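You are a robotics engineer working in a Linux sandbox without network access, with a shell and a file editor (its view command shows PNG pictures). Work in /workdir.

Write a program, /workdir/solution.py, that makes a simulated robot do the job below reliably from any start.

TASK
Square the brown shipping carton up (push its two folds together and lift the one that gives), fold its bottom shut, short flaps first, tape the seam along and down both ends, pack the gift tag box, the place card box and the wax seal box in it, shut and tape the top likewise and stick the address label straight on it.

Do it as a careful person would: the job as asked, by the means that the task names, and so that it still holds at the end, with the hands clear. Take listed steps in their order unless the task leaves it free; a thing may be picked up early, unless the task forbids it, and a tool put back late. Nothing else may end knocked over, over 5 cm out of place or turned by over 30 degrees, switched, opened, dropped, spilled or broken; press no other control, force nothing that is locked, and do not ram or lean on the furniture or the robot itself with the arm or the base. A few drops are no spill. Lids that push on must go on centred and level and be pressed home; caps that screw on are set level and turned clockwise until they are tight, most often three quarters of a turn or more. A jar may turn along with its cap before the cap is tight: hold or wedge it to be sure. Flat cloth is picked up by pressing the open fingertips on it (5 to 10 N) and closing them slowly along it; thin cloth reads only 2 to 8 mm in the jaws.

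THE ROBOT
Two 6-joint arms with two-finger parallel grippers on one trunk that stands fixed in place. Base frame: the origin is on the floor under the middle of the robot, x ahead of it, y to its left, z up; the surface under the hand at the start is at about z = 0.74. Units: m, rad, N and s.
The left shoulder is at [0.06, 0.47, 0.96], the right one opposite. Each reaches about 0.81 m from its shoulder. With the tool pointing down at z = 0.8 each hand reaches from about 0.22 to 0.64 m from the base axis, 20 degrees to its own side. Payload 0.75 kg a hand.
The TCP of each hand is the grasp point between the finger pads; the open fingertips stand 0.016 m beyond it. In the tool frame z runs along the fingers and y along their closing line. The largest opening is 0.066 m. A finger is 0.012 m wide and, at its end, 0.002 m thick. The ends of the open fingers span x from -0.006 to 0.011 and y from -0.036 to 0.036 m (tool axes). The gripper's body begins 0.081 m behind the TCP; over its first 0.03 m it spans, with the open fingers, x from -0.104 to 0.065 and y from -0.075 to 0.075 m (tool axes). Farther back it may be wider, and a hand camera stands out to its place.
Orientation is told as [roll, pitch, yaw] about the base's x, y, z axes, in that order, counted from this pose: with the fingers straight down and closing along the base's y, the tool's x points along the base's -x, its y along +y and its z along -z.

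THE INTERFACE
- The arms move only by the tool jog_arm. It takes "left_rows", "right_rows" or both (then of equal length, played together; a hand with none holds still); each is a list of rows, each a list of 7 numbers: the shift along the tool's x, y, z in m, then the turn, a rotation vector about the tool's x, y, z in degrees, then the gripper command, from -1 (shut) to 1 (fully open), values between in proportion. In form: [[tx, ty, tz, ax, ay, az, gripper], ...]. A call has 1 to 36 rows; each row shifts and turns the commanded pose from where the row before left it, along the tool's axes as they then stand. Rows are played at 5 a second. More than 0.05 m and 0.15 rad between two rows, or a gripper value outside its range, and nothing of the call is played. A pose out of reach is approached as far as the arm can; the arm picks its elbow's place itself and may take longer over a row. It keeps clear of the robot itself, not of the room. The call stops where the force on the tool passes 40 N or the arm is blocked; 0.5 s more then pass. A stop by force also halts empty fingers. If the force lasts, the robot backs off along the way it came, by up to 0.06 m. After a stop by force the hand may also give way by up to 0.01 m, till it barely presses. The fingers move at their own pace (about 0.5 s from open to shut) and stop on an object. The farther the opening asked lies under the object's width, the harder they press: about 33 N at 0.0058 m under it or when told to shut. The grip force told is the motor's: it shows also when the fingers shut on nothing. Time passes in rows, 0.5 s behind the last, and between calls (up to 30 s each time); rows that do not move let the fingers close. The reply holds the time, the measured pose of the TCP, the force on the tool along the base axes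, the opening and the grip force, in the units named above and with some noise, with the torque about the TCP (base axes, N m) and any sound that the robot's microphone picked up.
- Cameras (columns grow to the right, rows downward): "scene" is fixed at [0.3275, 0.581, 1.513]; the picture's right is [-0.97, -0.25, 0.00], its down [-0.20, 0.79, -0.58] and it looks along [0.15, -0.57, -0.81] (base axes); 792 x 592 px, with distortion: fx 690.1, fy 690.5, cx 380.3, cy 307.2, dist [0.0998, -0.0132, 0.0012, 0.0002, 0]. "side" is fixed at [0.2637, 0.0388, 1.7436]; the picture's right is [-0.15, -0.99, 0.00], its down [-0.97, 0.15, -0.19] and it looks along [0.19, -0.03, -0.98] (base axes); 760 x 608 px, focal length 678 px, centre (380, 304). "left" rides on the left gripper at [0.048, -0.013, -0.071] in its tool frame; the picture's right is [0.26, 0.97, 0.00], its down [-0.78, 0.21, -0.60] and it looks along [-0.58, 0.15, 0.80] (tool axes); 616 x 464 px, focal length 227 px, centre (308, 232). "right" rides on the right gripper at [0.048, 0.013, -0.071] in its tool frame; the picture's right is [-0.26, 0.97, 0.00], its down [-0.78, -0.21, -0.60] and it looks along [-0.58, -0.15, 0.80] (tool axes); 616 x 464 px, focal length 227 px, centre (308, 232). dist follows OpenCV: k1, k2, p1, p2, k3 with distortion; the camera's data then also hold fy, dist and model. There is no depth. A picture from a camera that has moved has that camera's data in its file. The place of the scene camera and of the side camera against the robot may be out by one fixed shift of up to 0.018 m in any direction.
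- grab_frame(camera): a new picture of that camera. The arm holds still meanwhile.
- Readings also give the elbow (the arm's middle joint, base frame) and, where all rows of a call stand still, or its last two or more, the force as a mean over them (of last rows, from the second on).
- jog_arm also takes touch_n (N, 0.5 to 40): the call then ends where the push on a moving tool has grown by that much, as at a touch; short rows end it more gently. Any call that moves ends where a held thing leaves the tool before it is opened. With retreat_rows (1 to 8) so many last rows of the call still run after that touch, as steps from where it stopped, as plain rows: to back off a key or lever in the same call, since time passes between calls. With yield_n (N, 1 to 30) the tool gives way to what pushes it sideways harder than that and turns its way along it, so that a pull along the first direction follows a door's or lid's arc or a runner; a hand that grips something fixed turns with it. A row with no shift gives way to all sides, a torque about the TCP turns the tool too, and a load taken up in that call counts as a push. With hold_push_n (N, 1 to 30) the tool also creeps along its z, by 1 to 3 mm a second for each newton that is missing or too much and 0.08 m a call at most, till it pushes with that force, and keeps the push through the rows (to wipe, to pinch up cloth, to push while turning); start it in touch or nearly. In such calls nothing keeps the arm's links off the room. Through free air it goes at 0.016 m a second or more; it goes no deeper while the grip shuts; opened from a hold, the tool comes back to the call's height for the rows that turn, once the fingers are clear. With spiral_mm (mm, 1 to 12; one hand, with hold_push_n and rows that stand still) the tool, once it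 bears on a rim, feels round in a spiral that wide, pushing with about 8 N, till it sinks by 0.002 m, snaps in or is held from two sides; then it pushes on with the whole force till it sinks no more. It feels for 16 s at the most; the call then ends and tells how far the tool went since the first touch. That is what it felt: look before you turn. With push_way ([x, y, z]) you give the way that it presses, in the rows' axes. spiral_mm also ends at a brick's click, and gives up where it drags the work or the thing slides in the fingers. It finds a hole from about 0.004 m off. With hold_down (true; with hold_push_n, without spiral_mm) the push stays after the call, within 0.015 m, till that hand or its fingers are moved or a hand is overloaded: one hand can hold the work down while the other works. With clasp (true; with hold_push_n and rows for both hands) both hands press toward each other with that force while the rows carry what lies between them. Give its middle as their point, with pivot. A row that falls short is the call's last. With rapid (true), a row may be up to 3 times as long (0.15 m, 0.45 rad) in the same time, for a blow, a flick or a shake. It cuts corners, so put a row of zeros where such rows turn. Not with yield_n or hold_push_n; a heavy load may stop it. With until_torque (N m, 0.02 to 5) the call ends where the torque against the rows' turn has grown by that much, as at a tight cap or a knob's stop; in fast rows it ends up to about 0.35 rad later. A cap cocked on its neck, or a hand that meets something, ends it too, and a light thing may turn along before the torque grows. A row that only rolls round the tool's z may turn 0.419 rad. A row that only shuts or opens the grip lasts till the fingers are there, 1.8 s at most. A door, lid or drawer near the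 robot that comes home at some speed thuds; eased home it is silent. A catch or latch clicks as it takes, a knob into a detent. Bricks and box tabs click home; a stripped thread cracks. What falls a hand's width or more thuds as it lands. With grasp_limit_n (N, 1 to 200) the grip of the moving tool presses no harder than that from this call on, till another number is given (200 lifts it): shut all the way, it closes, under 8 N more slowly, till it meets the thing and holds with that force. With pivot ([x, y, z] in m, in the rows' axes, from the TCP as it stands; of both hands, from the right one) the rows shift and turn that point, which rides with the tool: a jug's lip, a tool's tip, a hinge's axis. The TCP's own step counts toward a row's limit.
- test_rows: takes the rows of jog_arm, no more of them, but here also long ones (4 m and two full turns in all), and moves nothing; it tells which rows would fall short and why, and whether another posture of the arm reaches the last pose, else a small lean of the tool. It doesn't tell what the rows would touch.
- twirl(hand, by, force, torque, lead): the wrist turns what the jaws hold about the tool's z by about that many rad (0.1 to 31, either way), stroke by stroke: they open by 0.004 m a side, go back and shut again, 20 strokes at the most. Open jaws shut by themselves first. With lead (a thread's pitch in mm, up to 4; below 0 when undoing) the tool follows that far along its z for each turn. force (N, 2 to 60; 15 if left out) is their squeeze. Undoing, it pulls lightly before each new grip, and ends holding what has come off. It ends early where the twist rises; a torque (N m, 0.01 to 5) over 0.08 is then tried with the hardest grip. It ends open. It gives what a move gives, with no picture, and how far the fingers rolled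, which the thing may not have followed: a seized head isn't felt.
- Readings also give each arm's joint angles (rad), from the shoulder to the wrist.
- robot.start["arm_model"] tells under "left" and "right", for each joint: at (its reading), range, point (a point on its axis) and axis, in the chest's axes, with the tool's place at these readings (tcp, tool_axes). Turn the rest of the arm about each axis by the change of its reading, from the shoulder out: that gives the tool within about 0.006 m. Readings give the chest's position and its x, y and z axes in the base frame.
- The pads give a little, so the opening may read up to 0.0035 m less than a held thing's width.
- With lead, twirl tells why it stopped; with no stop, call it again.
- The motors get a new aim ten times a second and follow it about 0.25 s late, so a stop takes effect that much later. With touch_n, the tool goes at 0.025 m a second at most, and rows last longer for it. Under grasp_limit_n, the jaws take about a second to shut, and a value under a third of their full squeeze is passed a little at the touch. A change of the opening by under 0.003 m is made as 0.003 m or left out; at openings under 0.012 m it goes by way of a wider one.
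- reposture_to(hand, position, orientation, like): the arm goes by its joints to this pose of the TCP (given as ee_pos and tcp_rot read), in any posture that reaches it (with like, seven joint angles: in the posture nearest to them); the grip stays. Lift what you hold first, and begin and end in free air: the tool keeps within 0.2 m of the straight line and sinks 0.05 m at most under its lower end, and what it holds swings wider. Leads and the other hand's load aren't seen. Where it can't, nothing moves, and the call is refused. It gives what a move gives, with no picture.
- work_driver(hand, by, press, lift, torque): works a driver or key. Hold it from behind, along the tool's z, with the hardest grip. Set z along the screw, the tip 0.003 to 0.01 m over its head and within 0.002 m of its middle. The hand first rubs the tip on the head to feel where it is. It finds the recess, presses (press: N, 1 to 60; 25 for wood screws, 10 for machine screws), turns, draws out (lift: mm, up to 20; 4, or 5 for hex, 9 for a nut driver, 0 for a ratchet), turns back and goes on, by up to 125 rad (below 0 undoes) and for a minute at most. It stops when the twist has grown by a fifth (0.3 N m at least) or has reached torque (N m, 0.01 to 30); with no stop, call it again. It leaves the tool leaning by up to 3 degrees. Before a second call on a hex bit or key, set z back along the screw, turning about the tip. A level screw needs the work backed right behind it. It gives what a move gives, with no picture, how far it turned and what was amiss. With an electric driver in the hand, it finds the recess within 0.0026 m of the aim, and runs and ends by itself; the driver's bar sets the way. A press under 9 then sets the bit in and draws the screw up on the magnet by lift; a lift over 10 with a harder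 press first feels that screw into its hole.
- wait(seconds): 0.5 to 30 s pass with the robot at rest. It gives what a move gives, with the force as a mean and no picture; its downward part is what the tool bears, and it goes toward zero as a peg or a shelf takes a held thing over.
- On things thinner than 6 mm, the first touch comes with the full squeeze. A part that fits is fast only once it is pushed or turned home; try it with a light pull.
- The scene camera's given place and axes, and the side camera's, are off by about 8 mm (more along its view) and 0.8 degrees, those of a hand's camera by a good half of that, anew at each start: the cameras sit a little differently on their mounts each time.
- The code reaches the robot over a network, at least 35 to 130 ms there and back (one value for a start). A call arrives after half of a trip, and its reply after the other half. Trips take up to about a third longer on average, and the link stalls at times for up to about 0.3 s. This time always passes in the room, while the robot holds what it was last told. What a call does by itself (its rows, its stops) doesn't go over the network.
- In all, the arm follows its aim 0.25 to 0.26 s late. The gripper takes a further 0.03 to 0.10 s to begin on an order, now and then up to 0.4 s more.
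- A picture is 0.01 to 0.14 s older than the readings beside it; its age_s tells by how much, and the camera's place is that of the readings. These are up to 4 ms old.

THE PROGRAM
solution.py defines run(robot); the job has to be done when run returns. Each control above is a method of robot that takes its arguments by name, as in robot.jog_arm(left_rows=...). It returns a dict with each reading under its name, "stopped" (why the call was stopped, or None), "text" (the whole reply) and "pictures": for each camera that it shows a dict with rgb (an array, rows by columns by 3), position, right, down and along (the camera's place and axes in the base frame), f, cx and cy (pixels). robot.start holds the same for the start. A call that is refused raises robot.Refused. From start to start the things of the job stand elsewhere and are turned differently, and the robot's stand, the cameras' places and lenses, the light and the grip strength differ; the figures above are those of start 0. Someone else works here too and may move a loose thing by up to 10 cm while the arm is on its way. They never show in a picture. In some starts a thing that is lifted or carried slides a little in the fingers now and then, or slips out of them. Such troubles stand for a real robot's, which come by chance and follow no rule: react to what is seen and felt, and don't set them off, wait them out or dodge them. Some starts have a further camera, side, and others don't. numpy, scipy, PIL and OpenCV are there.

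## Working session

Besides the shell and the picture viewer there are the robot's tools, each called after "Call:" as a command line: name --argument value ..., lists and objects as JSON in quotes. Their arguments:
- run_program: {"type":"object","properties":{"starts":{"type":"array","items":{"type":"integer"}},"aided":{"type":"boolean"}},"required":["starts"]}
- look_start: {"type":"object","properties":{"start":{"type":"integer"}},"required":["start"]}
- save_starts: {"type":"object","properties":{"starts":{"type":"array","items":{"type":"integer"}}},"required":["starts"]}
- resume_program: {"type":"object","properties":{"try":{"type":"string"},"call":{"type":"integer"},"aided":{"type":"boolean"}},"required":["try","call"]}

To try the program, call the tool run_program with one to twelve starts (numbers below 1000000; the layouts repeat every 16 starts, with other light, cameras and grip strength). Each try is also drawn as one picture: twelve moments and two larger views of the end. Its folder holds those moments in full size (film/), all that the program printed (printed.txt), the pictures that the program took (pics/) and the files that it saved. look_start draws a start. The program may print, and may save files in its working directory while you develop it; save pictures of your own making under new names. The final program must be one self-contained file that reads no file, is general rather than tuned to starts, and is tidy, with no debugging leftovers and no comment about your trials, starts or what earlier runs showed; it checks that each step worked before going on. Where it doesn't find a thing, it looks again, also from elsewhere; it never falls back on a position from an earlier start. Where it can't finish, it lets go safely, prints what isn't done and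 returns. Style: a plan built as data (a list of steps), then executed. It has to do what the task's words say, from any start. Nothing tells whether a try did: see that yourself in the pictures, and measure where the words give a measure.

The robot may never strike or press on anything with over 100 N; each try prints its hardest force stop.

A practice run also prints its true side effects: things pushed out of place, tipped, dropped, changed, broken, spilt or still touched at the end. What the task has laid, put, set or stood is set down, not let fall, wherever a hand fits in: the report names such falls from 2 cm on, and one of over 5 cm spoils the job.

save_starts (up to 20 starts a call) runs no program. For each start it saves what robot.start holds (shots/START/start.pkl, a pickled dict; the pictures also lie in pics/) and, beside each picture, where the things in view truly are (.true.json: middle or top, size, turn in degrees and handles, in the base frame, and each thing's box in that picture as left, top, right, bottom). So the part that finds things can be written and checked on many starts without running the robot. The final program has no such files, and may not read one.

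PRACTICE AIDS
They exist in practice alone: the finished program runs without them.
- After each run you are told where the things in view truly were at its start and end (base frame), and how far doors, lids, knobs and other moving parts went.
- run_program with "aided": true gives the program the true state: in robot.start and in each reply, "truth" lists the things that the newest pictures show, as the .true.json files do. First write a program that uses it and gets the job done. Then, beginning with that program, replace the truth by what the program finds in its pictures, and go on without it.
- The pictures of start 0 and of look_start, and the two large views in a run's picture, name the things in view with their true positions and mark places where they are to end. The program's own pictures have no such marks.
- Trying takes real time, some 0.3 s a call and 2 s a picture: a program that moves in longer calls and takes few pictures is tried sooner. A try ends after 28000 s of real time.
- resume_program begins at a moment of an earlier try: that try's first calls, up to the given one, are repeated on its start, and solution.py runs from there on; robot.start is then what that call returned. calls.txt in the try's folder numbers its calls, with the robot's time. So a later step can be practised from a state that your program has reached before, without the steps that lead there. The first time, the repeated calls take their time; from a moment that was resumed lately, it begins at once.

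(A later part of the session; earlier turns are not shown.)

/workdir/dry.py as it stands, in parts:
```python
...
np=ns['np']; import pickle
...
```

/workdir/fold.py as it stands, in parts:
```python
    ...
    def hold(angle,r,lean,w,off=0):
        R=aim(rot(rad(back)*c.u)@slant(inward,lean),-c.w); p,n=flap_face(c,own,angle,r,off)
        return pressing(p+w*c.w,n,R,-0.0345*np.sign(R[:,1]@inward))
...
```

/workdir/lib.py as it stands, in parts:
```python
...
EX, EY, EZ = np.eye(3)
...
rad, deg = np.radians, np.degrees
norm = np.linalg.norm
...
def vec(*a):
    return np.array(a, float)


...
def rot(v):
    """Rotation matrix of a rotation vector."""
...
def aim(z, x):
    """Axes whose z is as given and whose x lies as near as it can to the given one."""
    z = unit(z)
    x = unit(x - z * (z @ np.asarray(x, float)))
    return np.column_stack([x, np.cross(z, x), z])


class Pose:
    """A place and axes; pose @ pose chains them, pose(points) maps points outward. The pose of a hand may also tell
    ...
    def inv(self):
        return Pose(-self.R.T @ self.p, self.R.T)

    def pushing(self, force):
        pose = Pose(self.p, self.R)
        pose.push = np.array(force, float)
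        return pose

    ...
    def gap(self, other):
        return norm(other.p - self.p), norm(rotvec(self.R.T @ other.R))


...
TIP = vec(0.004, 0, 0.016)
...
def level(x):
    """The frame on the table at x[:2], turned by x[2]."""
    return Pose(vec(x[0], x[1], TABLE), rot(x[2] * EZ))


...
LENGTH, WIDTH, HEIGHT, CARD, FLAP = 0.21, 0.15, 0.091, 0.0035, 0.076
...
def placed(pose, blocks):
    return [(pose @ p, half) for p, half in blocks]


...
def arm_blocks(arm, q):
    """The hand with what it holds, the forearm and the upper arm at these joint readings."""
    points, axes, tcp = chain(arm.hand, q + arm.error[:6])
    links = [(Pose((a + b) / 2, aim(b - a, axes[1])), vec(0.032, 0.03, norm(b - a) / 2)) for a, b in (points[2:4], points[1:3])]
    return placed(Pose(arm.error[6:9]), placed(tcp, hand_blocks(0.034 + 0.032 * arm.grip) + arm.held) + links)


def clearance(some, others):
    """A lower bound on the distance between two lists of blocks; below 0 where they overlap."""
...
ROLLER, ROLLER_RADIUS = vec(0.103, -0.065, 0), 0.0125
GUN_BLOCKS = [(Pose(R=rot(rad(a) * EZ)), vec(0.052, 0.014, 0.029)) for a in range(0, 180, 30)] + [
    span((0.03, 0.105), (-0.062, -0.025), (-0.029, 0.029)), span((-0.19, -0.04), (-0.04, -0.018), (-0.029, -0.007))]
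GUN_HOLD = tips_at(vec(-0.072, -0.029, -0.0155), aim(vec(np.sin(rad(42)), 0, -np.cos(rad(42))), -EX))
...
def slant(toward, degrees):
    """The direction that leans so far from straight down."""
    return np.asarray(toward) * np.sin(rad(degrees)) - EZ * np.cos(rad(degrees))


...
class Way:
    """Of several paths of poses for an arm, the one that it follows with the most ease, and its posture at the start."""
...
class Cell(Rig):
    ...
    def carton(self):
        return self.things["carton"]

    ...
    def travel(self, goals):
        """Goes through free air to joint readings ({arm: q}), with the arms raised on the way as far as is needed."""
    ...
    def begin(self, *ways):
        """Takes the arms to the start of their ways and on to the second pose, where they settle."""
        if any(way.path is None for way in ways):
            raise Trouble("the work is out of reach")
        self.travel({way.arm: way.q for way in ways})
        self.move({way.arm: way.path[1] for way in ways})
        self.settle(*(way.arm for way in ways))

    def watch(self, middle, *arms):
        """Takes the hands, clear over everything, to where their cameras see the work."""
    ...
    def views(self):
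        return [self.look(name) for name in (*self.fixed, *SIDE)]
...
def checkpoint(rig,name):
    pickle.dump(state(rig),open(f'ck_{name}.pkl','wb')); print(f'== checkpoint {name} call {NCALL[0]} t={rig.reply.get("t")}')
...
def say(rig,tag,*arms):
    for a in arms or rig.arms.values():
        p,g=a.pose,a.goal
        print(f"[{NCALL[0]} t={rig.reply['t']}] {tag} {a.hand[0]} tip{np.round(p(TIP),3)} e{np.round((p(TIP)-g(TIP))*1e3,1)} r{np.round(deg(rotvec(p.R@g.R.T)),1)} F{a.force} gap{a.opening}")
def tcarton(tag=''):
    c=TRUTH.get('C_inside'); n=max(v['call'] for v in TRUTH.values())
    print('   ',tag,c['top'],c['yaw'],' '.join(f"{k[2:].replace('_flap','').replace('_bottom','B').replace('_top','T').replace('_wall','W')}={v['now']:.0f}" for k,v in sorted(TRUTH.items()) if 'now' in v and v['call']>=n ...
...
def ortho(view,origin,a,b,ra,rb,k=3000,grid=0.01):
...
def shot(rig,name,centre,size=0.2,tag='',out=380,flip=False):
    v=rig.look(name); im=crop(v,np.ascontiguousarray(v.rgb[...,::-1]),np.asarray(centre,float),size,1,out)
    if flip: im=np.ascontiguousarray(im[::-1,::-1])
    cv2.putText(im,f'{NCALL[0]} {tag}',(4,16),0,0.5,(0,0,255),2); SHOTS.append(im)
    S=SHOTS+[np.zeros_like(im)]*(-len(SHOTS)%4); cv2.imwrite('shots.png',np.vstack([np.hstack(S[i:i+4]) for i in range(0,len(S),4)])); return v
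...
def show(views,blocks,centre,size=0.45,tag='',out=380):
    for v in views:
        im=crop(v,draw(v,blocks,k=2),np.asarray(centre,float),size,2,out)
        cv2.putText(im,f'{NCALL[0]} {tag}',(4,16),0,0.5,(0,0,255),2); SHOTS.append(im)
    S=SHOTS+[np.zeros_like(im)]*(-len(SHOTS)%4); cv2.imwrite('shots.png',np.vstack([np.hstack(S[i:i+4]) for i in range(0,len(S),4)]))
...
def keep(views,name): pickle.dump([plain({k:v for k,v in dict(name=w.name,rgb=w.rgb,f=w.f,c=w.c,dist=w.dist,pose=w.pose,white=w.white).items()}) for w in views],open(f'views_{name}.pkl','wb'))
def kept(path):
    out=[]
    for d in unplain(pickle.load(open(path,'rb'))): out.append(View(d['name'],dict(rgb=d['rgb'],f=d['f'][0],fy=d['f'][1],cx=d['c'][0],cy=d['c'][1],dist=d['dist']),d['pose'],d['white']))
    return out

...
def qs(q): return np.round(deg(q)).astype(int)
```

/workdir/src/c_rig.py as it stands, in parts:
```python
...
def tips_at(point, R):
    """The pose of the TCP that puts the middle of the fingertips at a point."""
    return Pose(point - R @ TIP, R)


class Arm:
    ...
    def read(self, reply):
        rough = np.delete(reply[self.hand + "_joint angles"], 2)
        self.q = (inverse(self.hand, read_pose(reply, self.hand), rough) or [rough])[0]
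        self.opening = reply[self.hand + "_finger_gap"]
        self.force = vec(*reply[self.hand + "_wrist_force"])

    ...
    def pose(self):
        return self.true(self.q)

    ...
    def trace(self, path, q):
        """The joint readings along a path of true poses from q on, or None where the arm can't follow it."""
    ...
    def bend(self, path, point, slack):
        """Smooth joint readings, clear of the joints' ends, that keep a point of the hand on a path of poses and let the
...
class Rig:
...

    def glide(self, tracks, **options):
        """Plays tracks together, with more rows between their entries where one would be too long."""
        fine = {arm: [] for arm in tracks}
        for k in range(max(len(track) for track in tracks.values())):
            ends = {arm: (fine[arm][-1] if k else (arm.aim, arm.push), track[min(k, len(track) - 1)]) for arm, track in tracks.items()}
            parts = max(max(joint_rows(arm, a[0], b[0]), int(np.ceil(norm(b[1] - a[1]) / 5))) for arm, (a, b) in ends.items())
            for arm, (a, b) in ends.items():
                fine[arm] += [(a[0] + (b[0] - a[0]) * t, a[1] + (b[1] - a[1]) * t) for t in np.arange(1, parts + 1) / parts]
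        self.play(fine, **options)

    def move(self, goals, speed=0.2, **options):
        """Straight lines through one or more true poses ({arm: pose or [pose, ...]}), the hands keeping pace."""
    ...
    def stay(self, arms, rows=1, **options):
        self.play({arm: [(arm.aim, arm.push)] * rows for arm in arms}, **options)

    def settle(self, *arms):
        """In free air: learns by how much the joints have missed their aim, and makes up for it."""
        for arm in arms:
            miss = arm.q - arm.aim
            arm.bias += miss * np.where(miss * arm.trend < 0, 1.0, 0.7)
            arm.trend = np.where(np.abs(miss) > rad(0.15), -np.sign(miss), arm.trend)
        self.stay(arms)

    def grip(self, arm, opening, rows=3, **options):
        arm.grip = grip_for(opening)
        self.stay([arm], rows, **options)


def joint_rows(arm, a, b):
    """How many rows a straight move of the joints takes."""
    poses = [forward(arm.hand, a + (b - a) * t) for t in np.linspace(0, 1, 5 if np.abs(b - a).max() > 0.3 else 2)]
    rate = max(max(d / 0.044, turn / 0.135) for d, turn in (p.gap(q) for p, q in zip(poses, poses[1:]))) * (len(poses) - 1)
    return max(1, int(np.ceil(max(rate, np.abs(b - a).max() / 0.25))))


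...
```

View /workdir/v/a.png

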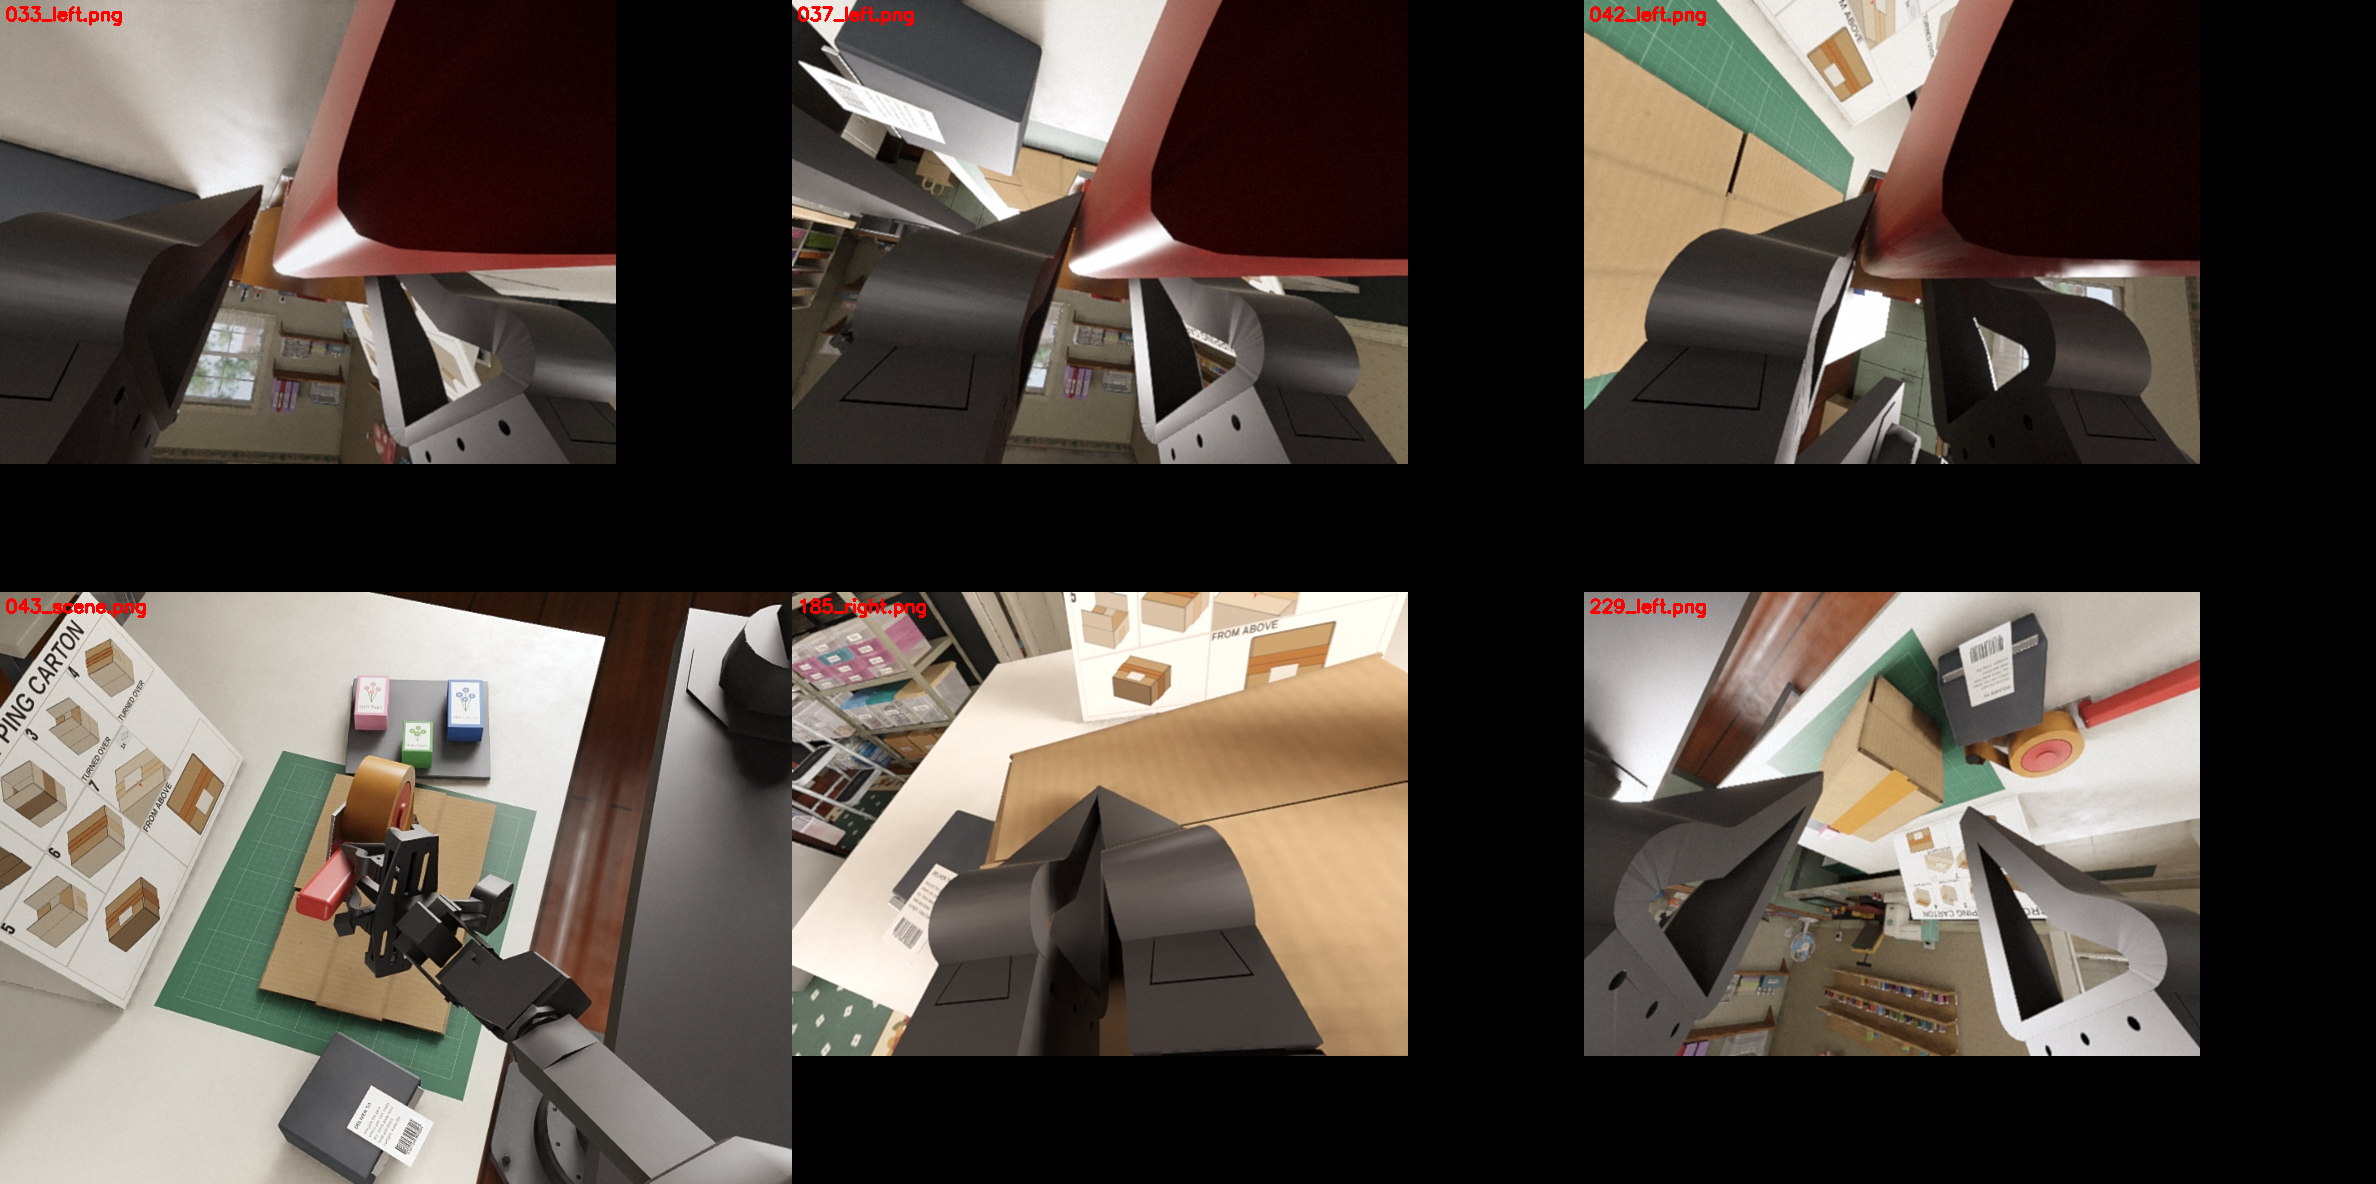

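```bash
cd /workdir && python3 - <<'E'
s=open('src/c_rig.py').read()
s=s.replace('''    def glide(self, tracks, **options):
        """Plays tracks together, with more rows between their entries where one would be too long."""''','''    def glide(self, tracks, speed=np.inf, **options):
        """Plays tracks together, with more rows between their entries where one would be too long or too fast."""''')
s=s.replace('''            parts = max(max(joint_rows(arm, a[0], b[0]), int(np.ceil(norm(b[1] - a[1]) / 5))) for arm, (a, b) in ends.items())''',
'''            parts = max(max(joint_rows(arm, a[0], b[0], speed), int(np.ceil(norm(b[1] - a[1]) / 5))) for arm, (a, b) in ends.items())''')
s=s.replace('''def joint_rows(arm, a, b):''','''def joint_rows(arm, a, b, speed):''')
s=s.replace('''    return max(1, int(np.ceil(max(rate, np.abs(b - a).max() / 0.25))))''','''    pace = max(norm(poses[-1](arm.point) - poses[0](arm.point)), poses[0].gap(poses[-1])[1] / 4) * 5 / speed
    return max(1, int(np.ceil(max(rate, pace, np.abs(b - a).max() / 0.25))))''')
open('src/c_rig.py','w').write(s)
E
cat > src/l_tape.py <<'E'
# ---------------------------------------------------------------- taping a seam

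END, TAIL = LENGTH / 2 + CARD, 0.043


def gun_on(carton, hold, along, depth, face, lean, force=0.0, off=0.0):
    """The hand's pose with the gun's roller on the seam's line, so far along it to the left and so far below the top.
    face is -90 on the right end, 0 on the top and 90 on the left end; lean is the gun's slope."""
    ahead = -carton.u
    normal = ahead * np.sin(rad(face)) + EZ * np.cos(rad(face))
    nose, side = -(ahead * np.cos(rad(lean)) + EZ * np.sin(rad(lean))), np.cross(EZ, ahead)
    R = np.column_stack([nose, np.cross(side, nose), side])
    roller = carton.top + along * ahead - depth * EZ + (ROLLER_RADIUS + off) * normal
    return (Pose(roller - R @ ROLLER, R) @ hold).pushing(-force * normal + 0.2 * force * np.cross(side, normal))


# The gun's way, leg by leg: along, depth, face, lean, force and how far off the carton.
GUN_LEGS = {
    "wait": [(0.06, 0, 0, 42, 0, 0.12)],
    "over": [(0.0, 0, 0, 44, 0, 0.11), (-0.07, 0, 0, 46, 0, 0.09), (-END, 0, -25, 50, 0, 0.06), (-END, 0, -90, 60, 0, 0.02),
             (-END, TAIL, -90, 71, 0, 0.018)],
    "start": [(-END, TAIL, -90, 72, 0, 0.006), (-END, TAIL, -90, 72, 6), (-END, 0.02, -90, 68, 6), (-END, 0, -90, 63, 6),
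              (-END, 0, -60, 61, 6), (-END, 0, -30, 59, 7), (-END, 0, 0, 58, 9), (-0.085, 0, 0, 58, 10), (-0.06, 0, 0, 58, 10)],
    "along": [(-0.03, 0, 0, 57, 10), (0.0, 0, 0, 53, 10), (0.03, 0, 0, 48, 10), (0.055, 0, 0, 43, 10), (0.08, 0, 0, 38, 10)],
    "down": [(END, 0, 0, 35, 10), (END, 0, 30, 34, 9), (END, 0, 60, 33, 8, -0.003), (END, 0, 90, 33, 8, -0.006),
             (END, 0.022, 90, 33, 8, -0.006), (END, TAIL, 90, 33, 8, -0.006)],
    "cut": [(END, TAIL, 90, 44, 8, -0.006), (END, TAIL, 90, 55, 8, -0.003)],
    "away": [(END, TAIL, 90, 50, 0, 0.015), (END, 0, 90, 45, 0, 0.02), (END, 0, 10, 42, 0, 0.1)]}


def gun_legs(carton, arm, hold):
    """The tracks of the gun's legs, and by how much of the allowed slack the gun has to be turned askew."""
    path = [gun_on(carton, hold, *where) for leg in GUN_LEGS.values() for where in leg]
    track, worst = arm.bend(path, hold.inv()(ROLLER), carton.level.R @ np.diag(rad(vec(4, 2, 8))))
    entries = iter(zip(track, (pose.push for pose in path)))
    return {name: [next(entries) for _ in leg] for name, leg in GUN_LEGS.items()}, worst


def flat_on(carton, along, turn, across, height, force=0.0):
    """The pose in which the back of the shut fingers lies flat across the seam."""
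    way = rot(rad(turn) * EZ) @ carton.w
    R = aim(slant(way, 70), EZ)
    return Pose(carton.top - along * carton.u + across * way + height * EZ - R @ vec(-0.001, 0, 0.016), R).pushing(-force * EZ)


def backstop(carton, off, force=0.0):
    """The pose in which the open fingertips bear on the right end, either side of the tape."""
    R = aim(slant(-carton.u, 55), EZ)
    return tips_at(carton.top + (END + 0.003 + off) * carton.u - 0.035 * EZ, R).pushing(-force * carton.u)
E
cat > e.py <<'E'
RESUME='/workdir/runs/059_start15/ck_top.pkl'
def gun_err(cell,tag):
    g=TRUTH['red_tape_gun']; L=cell.left; P=L.pose@GUN_HOLD.inv(); off=vec(0.0055,-0.003,0); c=cell.carton
    def loc(p): return np.round(c.level.R.T@(p-c.top)*1e3).astype(int)
    e1=P.R.T@(vec(*g['centre'])+off-P((-0.035,-0.014,0))); e2=P.R.T@(vec(*g['handles'][0])+off-P((-0.129,-0.031,0))) if 'handles' in g else e1*0
    print(f'[{NCALL[0]}] {tag} roller',loc(P(ROLLER)),'miss',np.round(c.level.R.T@L.miss*1e3),'centre err',np.round(e1*1e3),'handle err',np.round(e2*1e3),g['yaw'],g['tilt'],'F',L.force,'q',qs(L.q),'gap',L.opening,'C',TRUTH['C_inside']['top'],TRUTH['C_inside']['yaw'])
def main(cell):
    L,R=cell.left,cell.right; c=cell.carton; H=GUN_HOLD
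    g=TRUTH['red_tape_gun']; print(g); Rg=rot(rad(g['yaw'])*EZ); G=Pose(vec(*g['centre'])+Rg@vec(0.035,0.014,0)+vec(0.0055,-0.003,0),Rg)
    L.grip=0.4; R.grip=-1
    way=Way(L,[[G@H+0.12*EZ,G@H+0.045*EZ,G@H]]); cell.begin(way); cell.move({L:G@H},0.1)
    cell.grip(L,0,4); say(cell,'shut',L); gun_err(cell,'shut')
    L.load=(0.4,H.inv()((-0.005,-0.008,-0.003))); L.point=H.inv()(ROLLER); L.held=placed(H.inv(),GUN_BLOCKS)
    cell.move({L:G@H+0.2*EZ},0.15); gun_err(cell,'lift')
    legs,worst=gun_legs(c,L,H); print('worst',worst)
    near=[arm_blocks(L,q) for q,_ in legs['over'][-3:]+legs['start'][::2]]
    ways=[(Way(R,[[flat_on(c,along,turn,-0.04,0.09),flat_on(c,along,turn,0.033,0.07),flat_on(c,along,turn,0.033,0,13),flat_on(c,along,turn,0.033,0,3),flat_on(c,along,turn,-0.042,0,3),flat_on(c,along,turn,-0.042,0,8)]]),along,turn) for along in (0.015,0.035,0.055) for turn in (-15,0,15)]
    def room(w): return -1 if w.path is None else min(0.02,min(clearance(b,arm_blocks(R,R.trace(w.path[:3],w.q)[-1])) for b in near))+0.05*w.ease
    holder,along,turn=max(ways,key=lambda w:room(w[0])); print('holder',along,turn,room(holder),holder.ease)
    cell.travel({L:legs['wait'][0][0]}); gun_err(cell,'wait')
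    cell.begin(holder); R.point=vec(-0.012,0,-0.012); keep(cell.views(),'held')
    cell.move({R:holder.path[2]},0.05); say(cell,'hold',R); tcarton()
    cell.glide({L:legs['over'][:-2]},0.15); cell.settle(L); cell.glide({L:legs['over'][-2:]},0.08); gun_err(cell,'beside'); checkpoint(cell,'beside')
    shot(cell,'side',c.top,0.4,'beside'); shot(cell,'scene',c.top,0.4,'beside')
    cell.glide({L:legs['start'][:2]},0.03); gun_err(cell,'wall')
    cell.glide({L:legs['start'][2:]},0.035); gun_err(cell,'top'); tcarton()
    cell.move({R:holder.path[3:]},0.08)
    cell.glide({L:legs['along']},0.05); gun_err(cell,'along'); checkpoint(cell,'along')
    cell.move({R:holder.path[-1]+0.04*EZ},0.1); R.point=TIP; R.grip=1
    stop=Way(R,[[backstop(c,0.04)+0.07*EZ,backstop(c,0.015),backstop(c,0,3)]]); cell.begin(stop); cell.move({R:stop.path[2]},0.04); say(cell,'stop',R)
    q=R.aim; back=[(q,-f*c.u) for f in (3,5,7,8,8,8)]
    cell.glide({L:legs['down'][:4],R:back[:4]},0.03); gun_err(cell,'corner')
    cell.glide({L:legs['down'][4:]},0.03); gun_err(cell,'down'); say(cell,'stop',R); shot(cell,'scene',c.top-0.1*c.u,0.25,'down'); checkpoint(cell,'down')
    cell.glide({L:legs['cut']},0.06); gun_err(cell,'cut')
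    cell.glide({L:legs['away'][:1],R:[(q,0*EZ)]},0.06); cell.glide({L:legs['away'][1:]},0.12); cell.move({R:stop.path[1::-1]})
    shot(cell,'right',c.top+0.1*c.u,0.25,'right end',flip=True); shot(cell,'scene',c.top-0.1*c.u,0.25,'left end')
    back=Way(L,[[G@H+0.2*EZ,G@H+0.03*EZ,G@H]]); cell.begin(back); L.load=(0,np.zeros(3)); cell.move({L:G@H},0.05)
    L.grip=0.4; cell.stay([L],4); L.held=[]; L.point=TIP; cell.move({L:G@H+0.12*EZ}); L.grip=1
    cell.watch(c.top); V=cell.views(); keep(V,'taped'); show(V,[],c.top,0.35,'end'); print(TRUTH['red_tape_gun']); tcarton(); checkpoint(cell,'taped')
E
./mk e.py && python3 dry.py -v 2>&1 | cut -c1-200 | grep -v "^\[\|^    "
```

```text
{'name': 'red tape gun', 'centre': [0.58, 0.33, 0.769], 'size': [0.307, 0.125, 0.058], 'yaw': -92.0, 'tilt': 0, 'foot_top_z': [0.74, 0.798], 'handles': [[0.566, 0.424, 0.769]], 'call': 246}
  File "solution.py", line 1206, in main
  File "solution.py", line 1200, in gun_err
  File "solution.py", line 1198, in loc
AttributeError: 'Carton' object has no attribute 'top'
```

```bash
cd /workdir && sed -i "s/L,R=cell.left,cell.right; c=cell.carton; H=GUN_HOLD/L,R=cell.left,cell.right; c=cell.things['carton']=Carton('upright',cell.carton.x); H=GUN_HOLD/" e.py && ./mk e.py && python3 dry.py -v 2>&1 | cut -c1-200 | grep -v "^    " | cut -c1-60,120-200
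```

```text
{'name': 'red tape gun', 'centre': [0.58, 0.33, 0.769], 'sizop_z': [0.74, 0.798], 'handles': [[0.566, 0.424, 0.769]], 'call': 246}
[374 t=7.8] shut l tip[0.572 0.365 0.754] e[-0. -0. -0.] r[-
[374] shut roller [-149  160  -65] miss [ 0. -0. -0.] centre. 0.] q [  -4   52   74   47   68 -120] gap 0.02 C [0.407, 0.009, 0.748] -75.0
[374] lift roller [-149  160  135] miss [-0. -0.  0.] centre.0 0 F [0. 0. 0.] q [  -4   35   66   43   86 -101] gap 0.02 C [0.407, 0.009, 0.7
worst 1.1348422616312244
holder 0.035 -15 0.02871539653700244 0.18652718902853568
[374] wait roller [-60   0 133] miss [0. 0. 0.] centre err [ [0. 0. 0.] q [ 60 -14 116 -61  44 -46] gap 0.02 C [0.407, 0.009, 0.748] -75.0
[374 t=23.2] hold r tip[0.439 0.04  0.839] e[-0.  0.  0.] r[
[374] beside roller [139   0 -43] miss [0. 0. 0.] centre err F [0. 0. 0.] q [ 67  54  34 -46  65 -87] gap 0.02 C [0.407, 0.009, 0.748] -75.0
== checkpoint beside call 374 t=28.8
[374] wall roller [121   0 -43] miss [-0.  0.  0.] centre er0 F [0. 0. 0.] q [ 67  54  34 -46  69 -87] gap 0.02 C [0.407, 0.009, 0.748] -75.0
[374] top roller [60  0 12] miss [-0.  0.  0.] centre err [ [0. 0. 0.] q [ 66  23  82 -57  53 -57] gap 0.02 C [0.407, 0.009, 0.748] -75.0
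[374] along roller [-80   0  13] miss [ 0.  0. -0.] centre e 0 F [0. 0. 0.] q [  59   -9  139 -102   37    5] gap 0.02 C [0.407, 0.009, 0.748
== checkpoint along call 374 t=41.4
[374 t=50.4] stop r tip[ 0.441 -0.102  0.8  ] e[-0. -0.  0.]
[374] corner roller [-115    0    0] miss [0. 0. 0.] centre 0 0 F [0. 0. 0.] q [  54  -12  152 -124   40   30] gap 0.02 C [0.407, 0.009, 0.74
[374] down roller [-115    0  -43] miss [-0.  0.  0.] centre.0 0 F [0. 0. 0.] q [  59   -2  151 -121   47   37] gap 0.02 C [0.407, 0.009, 0.7
[374 t=55.2] stop r tip[ 0.441 -0.102  0.8  ] e[-0. -0.  0.]
== checkpoint down call 374 t=55.2
[374] cut roller [-118    0  -43] miss [-0. -0.  0.] centre 0 0 F [0. 0. 0.] q [ 58  -4 137 -95  35 -15] gap 0.02 C [0.407, 0.009, 0.748] -75
{'name': 'red tape gun', 'centre': [0.58, 0.33, 0.769], 'sizop_z': [0.74, 0.798], 'handles': [[0.566, 0.424, 0.769]], 'call': 246}
== checkpoint taped call 374 t=80.2
dry ok, t= 80.20000000000002
```

Call:
resume_program --try "059_start15" --call 374 --aided true

```text
start 15: the program ran to its end; ended at 581 s after 22 calls; force stops 1, the hardest at 40 N; side effects: order back top is still touched; order front top is still touched; order gun is still touched; picture: runs/060_start15/film.png
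truly, at the start (base frame, m): brown shipping carton middle [0.482, 0.034, 0.742], turned -87.0 degrees; gift tag box middle [0.605, -0.354, 0.764], turned -165.0 degrees; brown shipping carton inside top [0.443, 0.032, 0.818], turned -87.0 degrees; place card box middle [0.462, -0.381, 0.763], turned -165.0 degrees; wax seal box middle [0.513, -0.29, 0.766], turned -165.0 degrees; address label middle [0.383, 0.266, 0.815], turned -103.0 degrees; brown shipping carton left bottom flap middle [0.401, 0.06, 0.748], turned to 0.0 degrees (shut 90.0, open 0.0); brown shipping carton front bottom flap middle [0.399, 0.029, 0.742], turned to 0.0 degrees (shut 90.0, open 0.0); brown shipping carton left wall middle [0.481, 0.064, 0.748], turned to 2.0 degrees (shut 90.0, open 0.0); label feeder middle [0.427, 0.256, 0.777], turned -103.0 degrees; brown shipping carton back bottom flap middle [0.406, -0.12, 0.751], turned to 0.0 degrees (shut 90.0, open 0.0); brown shipping carton left top flap middle [0.561, 0.068, 0.748], turned to 0.0 degrees (shut 90.0, open 0.0); brown shipping carton front top flap middle [0.566, 0.038, 0.742], turned to 0.0 degrees (shut 90.0, open 0.0); brown shipping carton back wall middle [0.49, -0.116, 0.751], turned to 178.0 degrees (shut 90.0, open 0.0); brown shipping carton back top flap middle [0.574, -0.112, 0.751], turned to 0.0 degrees (shut 90.0, open 0.0); red tape gun middle [0.58, 0.33, 0.769], turned -90.0 degrees
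truly, at the end (base frame, m): brown shipping carton middle [0.496, 0.04, 0.787], turned -75.0 degrees; gift tag box middle [0.459, -0.035, 0.763], turned -76.0 degrees; address label middle [0.383, 0.266, 0.815], turned -103.0 degrees; brown shipping carton left top flap middle [0.407, 0.083, 0.829], turned to 89.7 degrees (shut 90.0, open 0.0); brown shipping carton back top flap middle [0.387, 0.003, 0.834], turned to 89.0 degrees (shut 90.0, open 0.0); brown shipping carton front top flap middle [0.46, 0.03, 0.834], turned to 89.0 degrees (shut 90.0, open 0.0); red tape gun middle [0.446, -0.108, 0.929], turned -78.0 degrees; brown shipping carton left wall middle [0.395, 0.12, 0.787], turned to 87.4 degrees (shut 90.0, open 0.0); brown shipping carton back wall middle [0.35, -0.007, 0.787], turned to 92.6 degrees (shut 90.0, open 0.0); brown shipping carton right top flap middle [0.44, -0.05, 0.829], turned to 89.7 degrees (shut 90.0, open 0.0); brown shipping carton right wall middle [0.451, -0.087, 0.787], turned to 87.4 degrees (shut 90.0, open 0.0); label feeder middle [0.427, 0.256, 0.777], turned -103.0 degrees; order board middle [0.525, -0.344, 0.744], turned -165.0 degrees; carton leaflet middle [0.851, 0.011, 0.873], turned -87.0 degrees
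truly, parts that move: brown shipping carton left bottom flap turns from 90 (shut) to 0 (open) degrees: 0 at the start, 0 to 89.9 on the way, 89.8 at the end; brown shipping carton front bottom flap turns from 90 (shut) to 0 (open) degrees: 0 at the start, 0 to 90 on the way, 90 at the end; brown shipping carton left wall turns from 90 (shut) to 0 (open) degrees: 2 at the start, 2 to 87.4 on the way, 87.4 at the end; brown shipping carton back bottom flap turns from 90 (shut) to 0 (open) degrees: 0 at the start, 0 to 90.2 on the way, 90.1 at the end; brown shipping carton left top flap turns from 90 (shut) to 0 (open) degrees: 0 at the start, 0 to 100.2 on the way, 89.7 at the end; brown shipping carton front top flap turns from 90 (shut) to 0 (open) degrees: 0 at the start, -0.9 to 89.8 on the way, 89 at the end; brown shipping carton back wall turns from 90 (shut) to 0 (open) degrees: 178 at the start, 92.6 to 178 on the way, 92.6 at the end; brown shipping carton back top flap turns from 90 (shut) to 0 (open) degrees: 0 at the start, 0 to 90 on the way, 89 at the end
```

```bash
cd /workdir && W=260 ./last
```

```text
## runs/060_start15
{'name': 'red tape gun', 'centre': [0.58, 0.33, 0.769], 'size': [0.307, 0.125, 0.058], 'yaw': -92.0, 'tilt': 0, 'foot_top_z': [0.74, 0.798], 'handles': [[0.566, 0.424, 0.769]], 'call': 246}
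[379 t=554.8] shut l tip[0.574 0.365 0.755] e[2.1 0.5 1.6] r[-0.   0.1  0.4] F[-10.5   0.7   5.1] gap0.0217
[379] shut roller [-149  163  -64] miss [0. 2. 2.] centre err [ 1.  5. -2.] handle err [ 2.  4. -2.] -91.0 0 F [-10.5   0.7   5.1] q [  -4   52   73   47   68 -119] gap 0.0217 C [0.407, 0.009, 0.748] -75.0
[380] lift roller [-149  159  131] miss [ 0. -1. -4.] centre err [ 1.  5. -1.] handle err [ 2.  4. -2.] -91.0 1 F [ 1.7  0.9 -9.4] q [  -4   35   66   42   86 -100] gap 0.0217 C [0.407, 0.009, 0.748] -75.0
worst 1.1348422616312244
holder 0.035 -15 0.02871539653700244 0.18652718902853568
[381] wait roller [-58  -2 130] miss [ 2. -2. -2.] centre err [ 1.  4. -2.] handle err [ 1.  4. -3.] -75.0 90 F [-1.7  0.6 -2.7] q [ 61 -14 115 -62  44 -46] gap 0.0217 C [0.407, 0.009, 0.748] -75.0
[389 t=572.1] hold r tip[0.434 0.045 0.842] e[-5.2  4.9  3.1] r[ 0.2 -0.4  0.7] F[ -6.1 -13.   18.5] gap0.0
     [0.422, 0.019, 0.748] -75.0 backT=90 backW=93 frontB=90 frontT=90 leftT=90 leftW=87 rightB=90 rightT=90 rightW=87
[392] beside roller [139  -1 -42] miss [ 0. -0.  1.] centre err [-1.  6. -2.] handle err [-1.  5. -3.] -80.0 92 F [-9.1 22.  -6. ] q [ 67  54  33 -46  65 -87] gap 0.0217 C [0.422, 0.019, 0.748] -75.0
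== checkpoint beside call 392 t=577.8
[395] wall roller [113  13 -48] miss [-8. 13. -5.] centre err [-1.  5. -1.] handle err [-0.  5. -2.] -77.0 91 F [ 12.2 -29.7  -3.3] q [ 66  54  34 -46  69 -88] gap 0.0217 C [0.422, 0.019, 0.748] -75.0
[396] STOP stopped in row 3 (left hand): the force on the tool passed its limit at 40 N (the readings are from after the 
Traceback (most recent call last):
  File "solution.py", line 1148, in run
    try: main(rig)
         ~~~~^^^^^
  File "solution.py", line 1220, in main
    cell.glide({L:legs['start'][2:]},0.035); gun_err(cell,'top'); tcarton()
    ~~~~~~~~~~^^^^^^^^^^^^^^^^^^^^^^^^^^^^^
  File "solution.py", line 515, in glide
    self.play(fine, **options)
    ~~~~~~~~~^^^^^^^^^^^^^^^^^
  File "solution.py", line 505, in play
    raise Trouble("a move was cut short: " + (reply["stopped"] or "out of reach"))
<run_path>.Trouble: a move was cut short: stopped in row 3 (left hand): the force on the tool passed its limit at 40 N (the readings are from after the stop); the commanded pose is now the measured one
```

View /workdir/v/s.png

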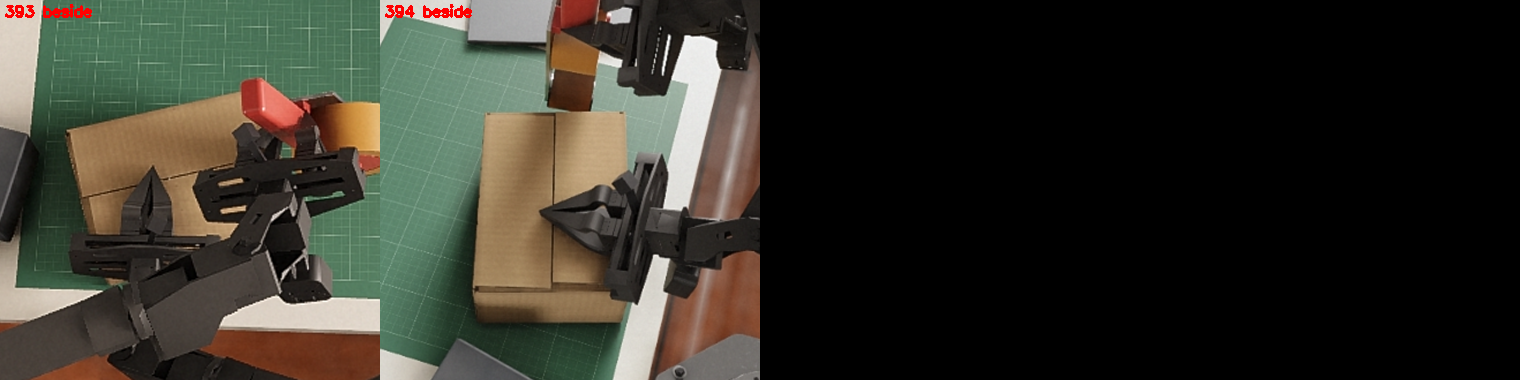

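```bash
cd /workdir
cat > t.py <<'E'
exec(open('lib.py').read())
import glob
V=kept('runs/059_start15/views_top.pkl') if glob.glob('runs/059_start15/views_top.pkl') else kept(glob.glob('runs/059_start15/views_*.pkl')[0])
Rg=rot(rad(-91.5)*EZ); G=Pose(vec(0.58,0.33,0.769)+Rg@vec(0.0365,0.0085,0)+vec(0.0055,-0.003,0),Rg)
ims=[ortho(v,G((0,0,z)),G.R[:,0],G.R[:,1],(-0.2,0.13),(-0.09,0.07),2800) for v in V[:3] for z in (0.025,-0.018)]
cv2.imwrite('v/a.png',np.vstack([np.hstack(ims[i:i+2]) for i in (0,2,4)]))
V=kept('runs/060_start15/views_held.pkl'); print([v.name for v in V])
cv2.imwrite('v/b.png',np.hstack([cv2.resize(v.rgb[...,::-1],(640,480)) for v in (V[0],V[1],V[3])]))
E
python3 t.py
```

```text
['scene', 'side', 'left', 'right']
```

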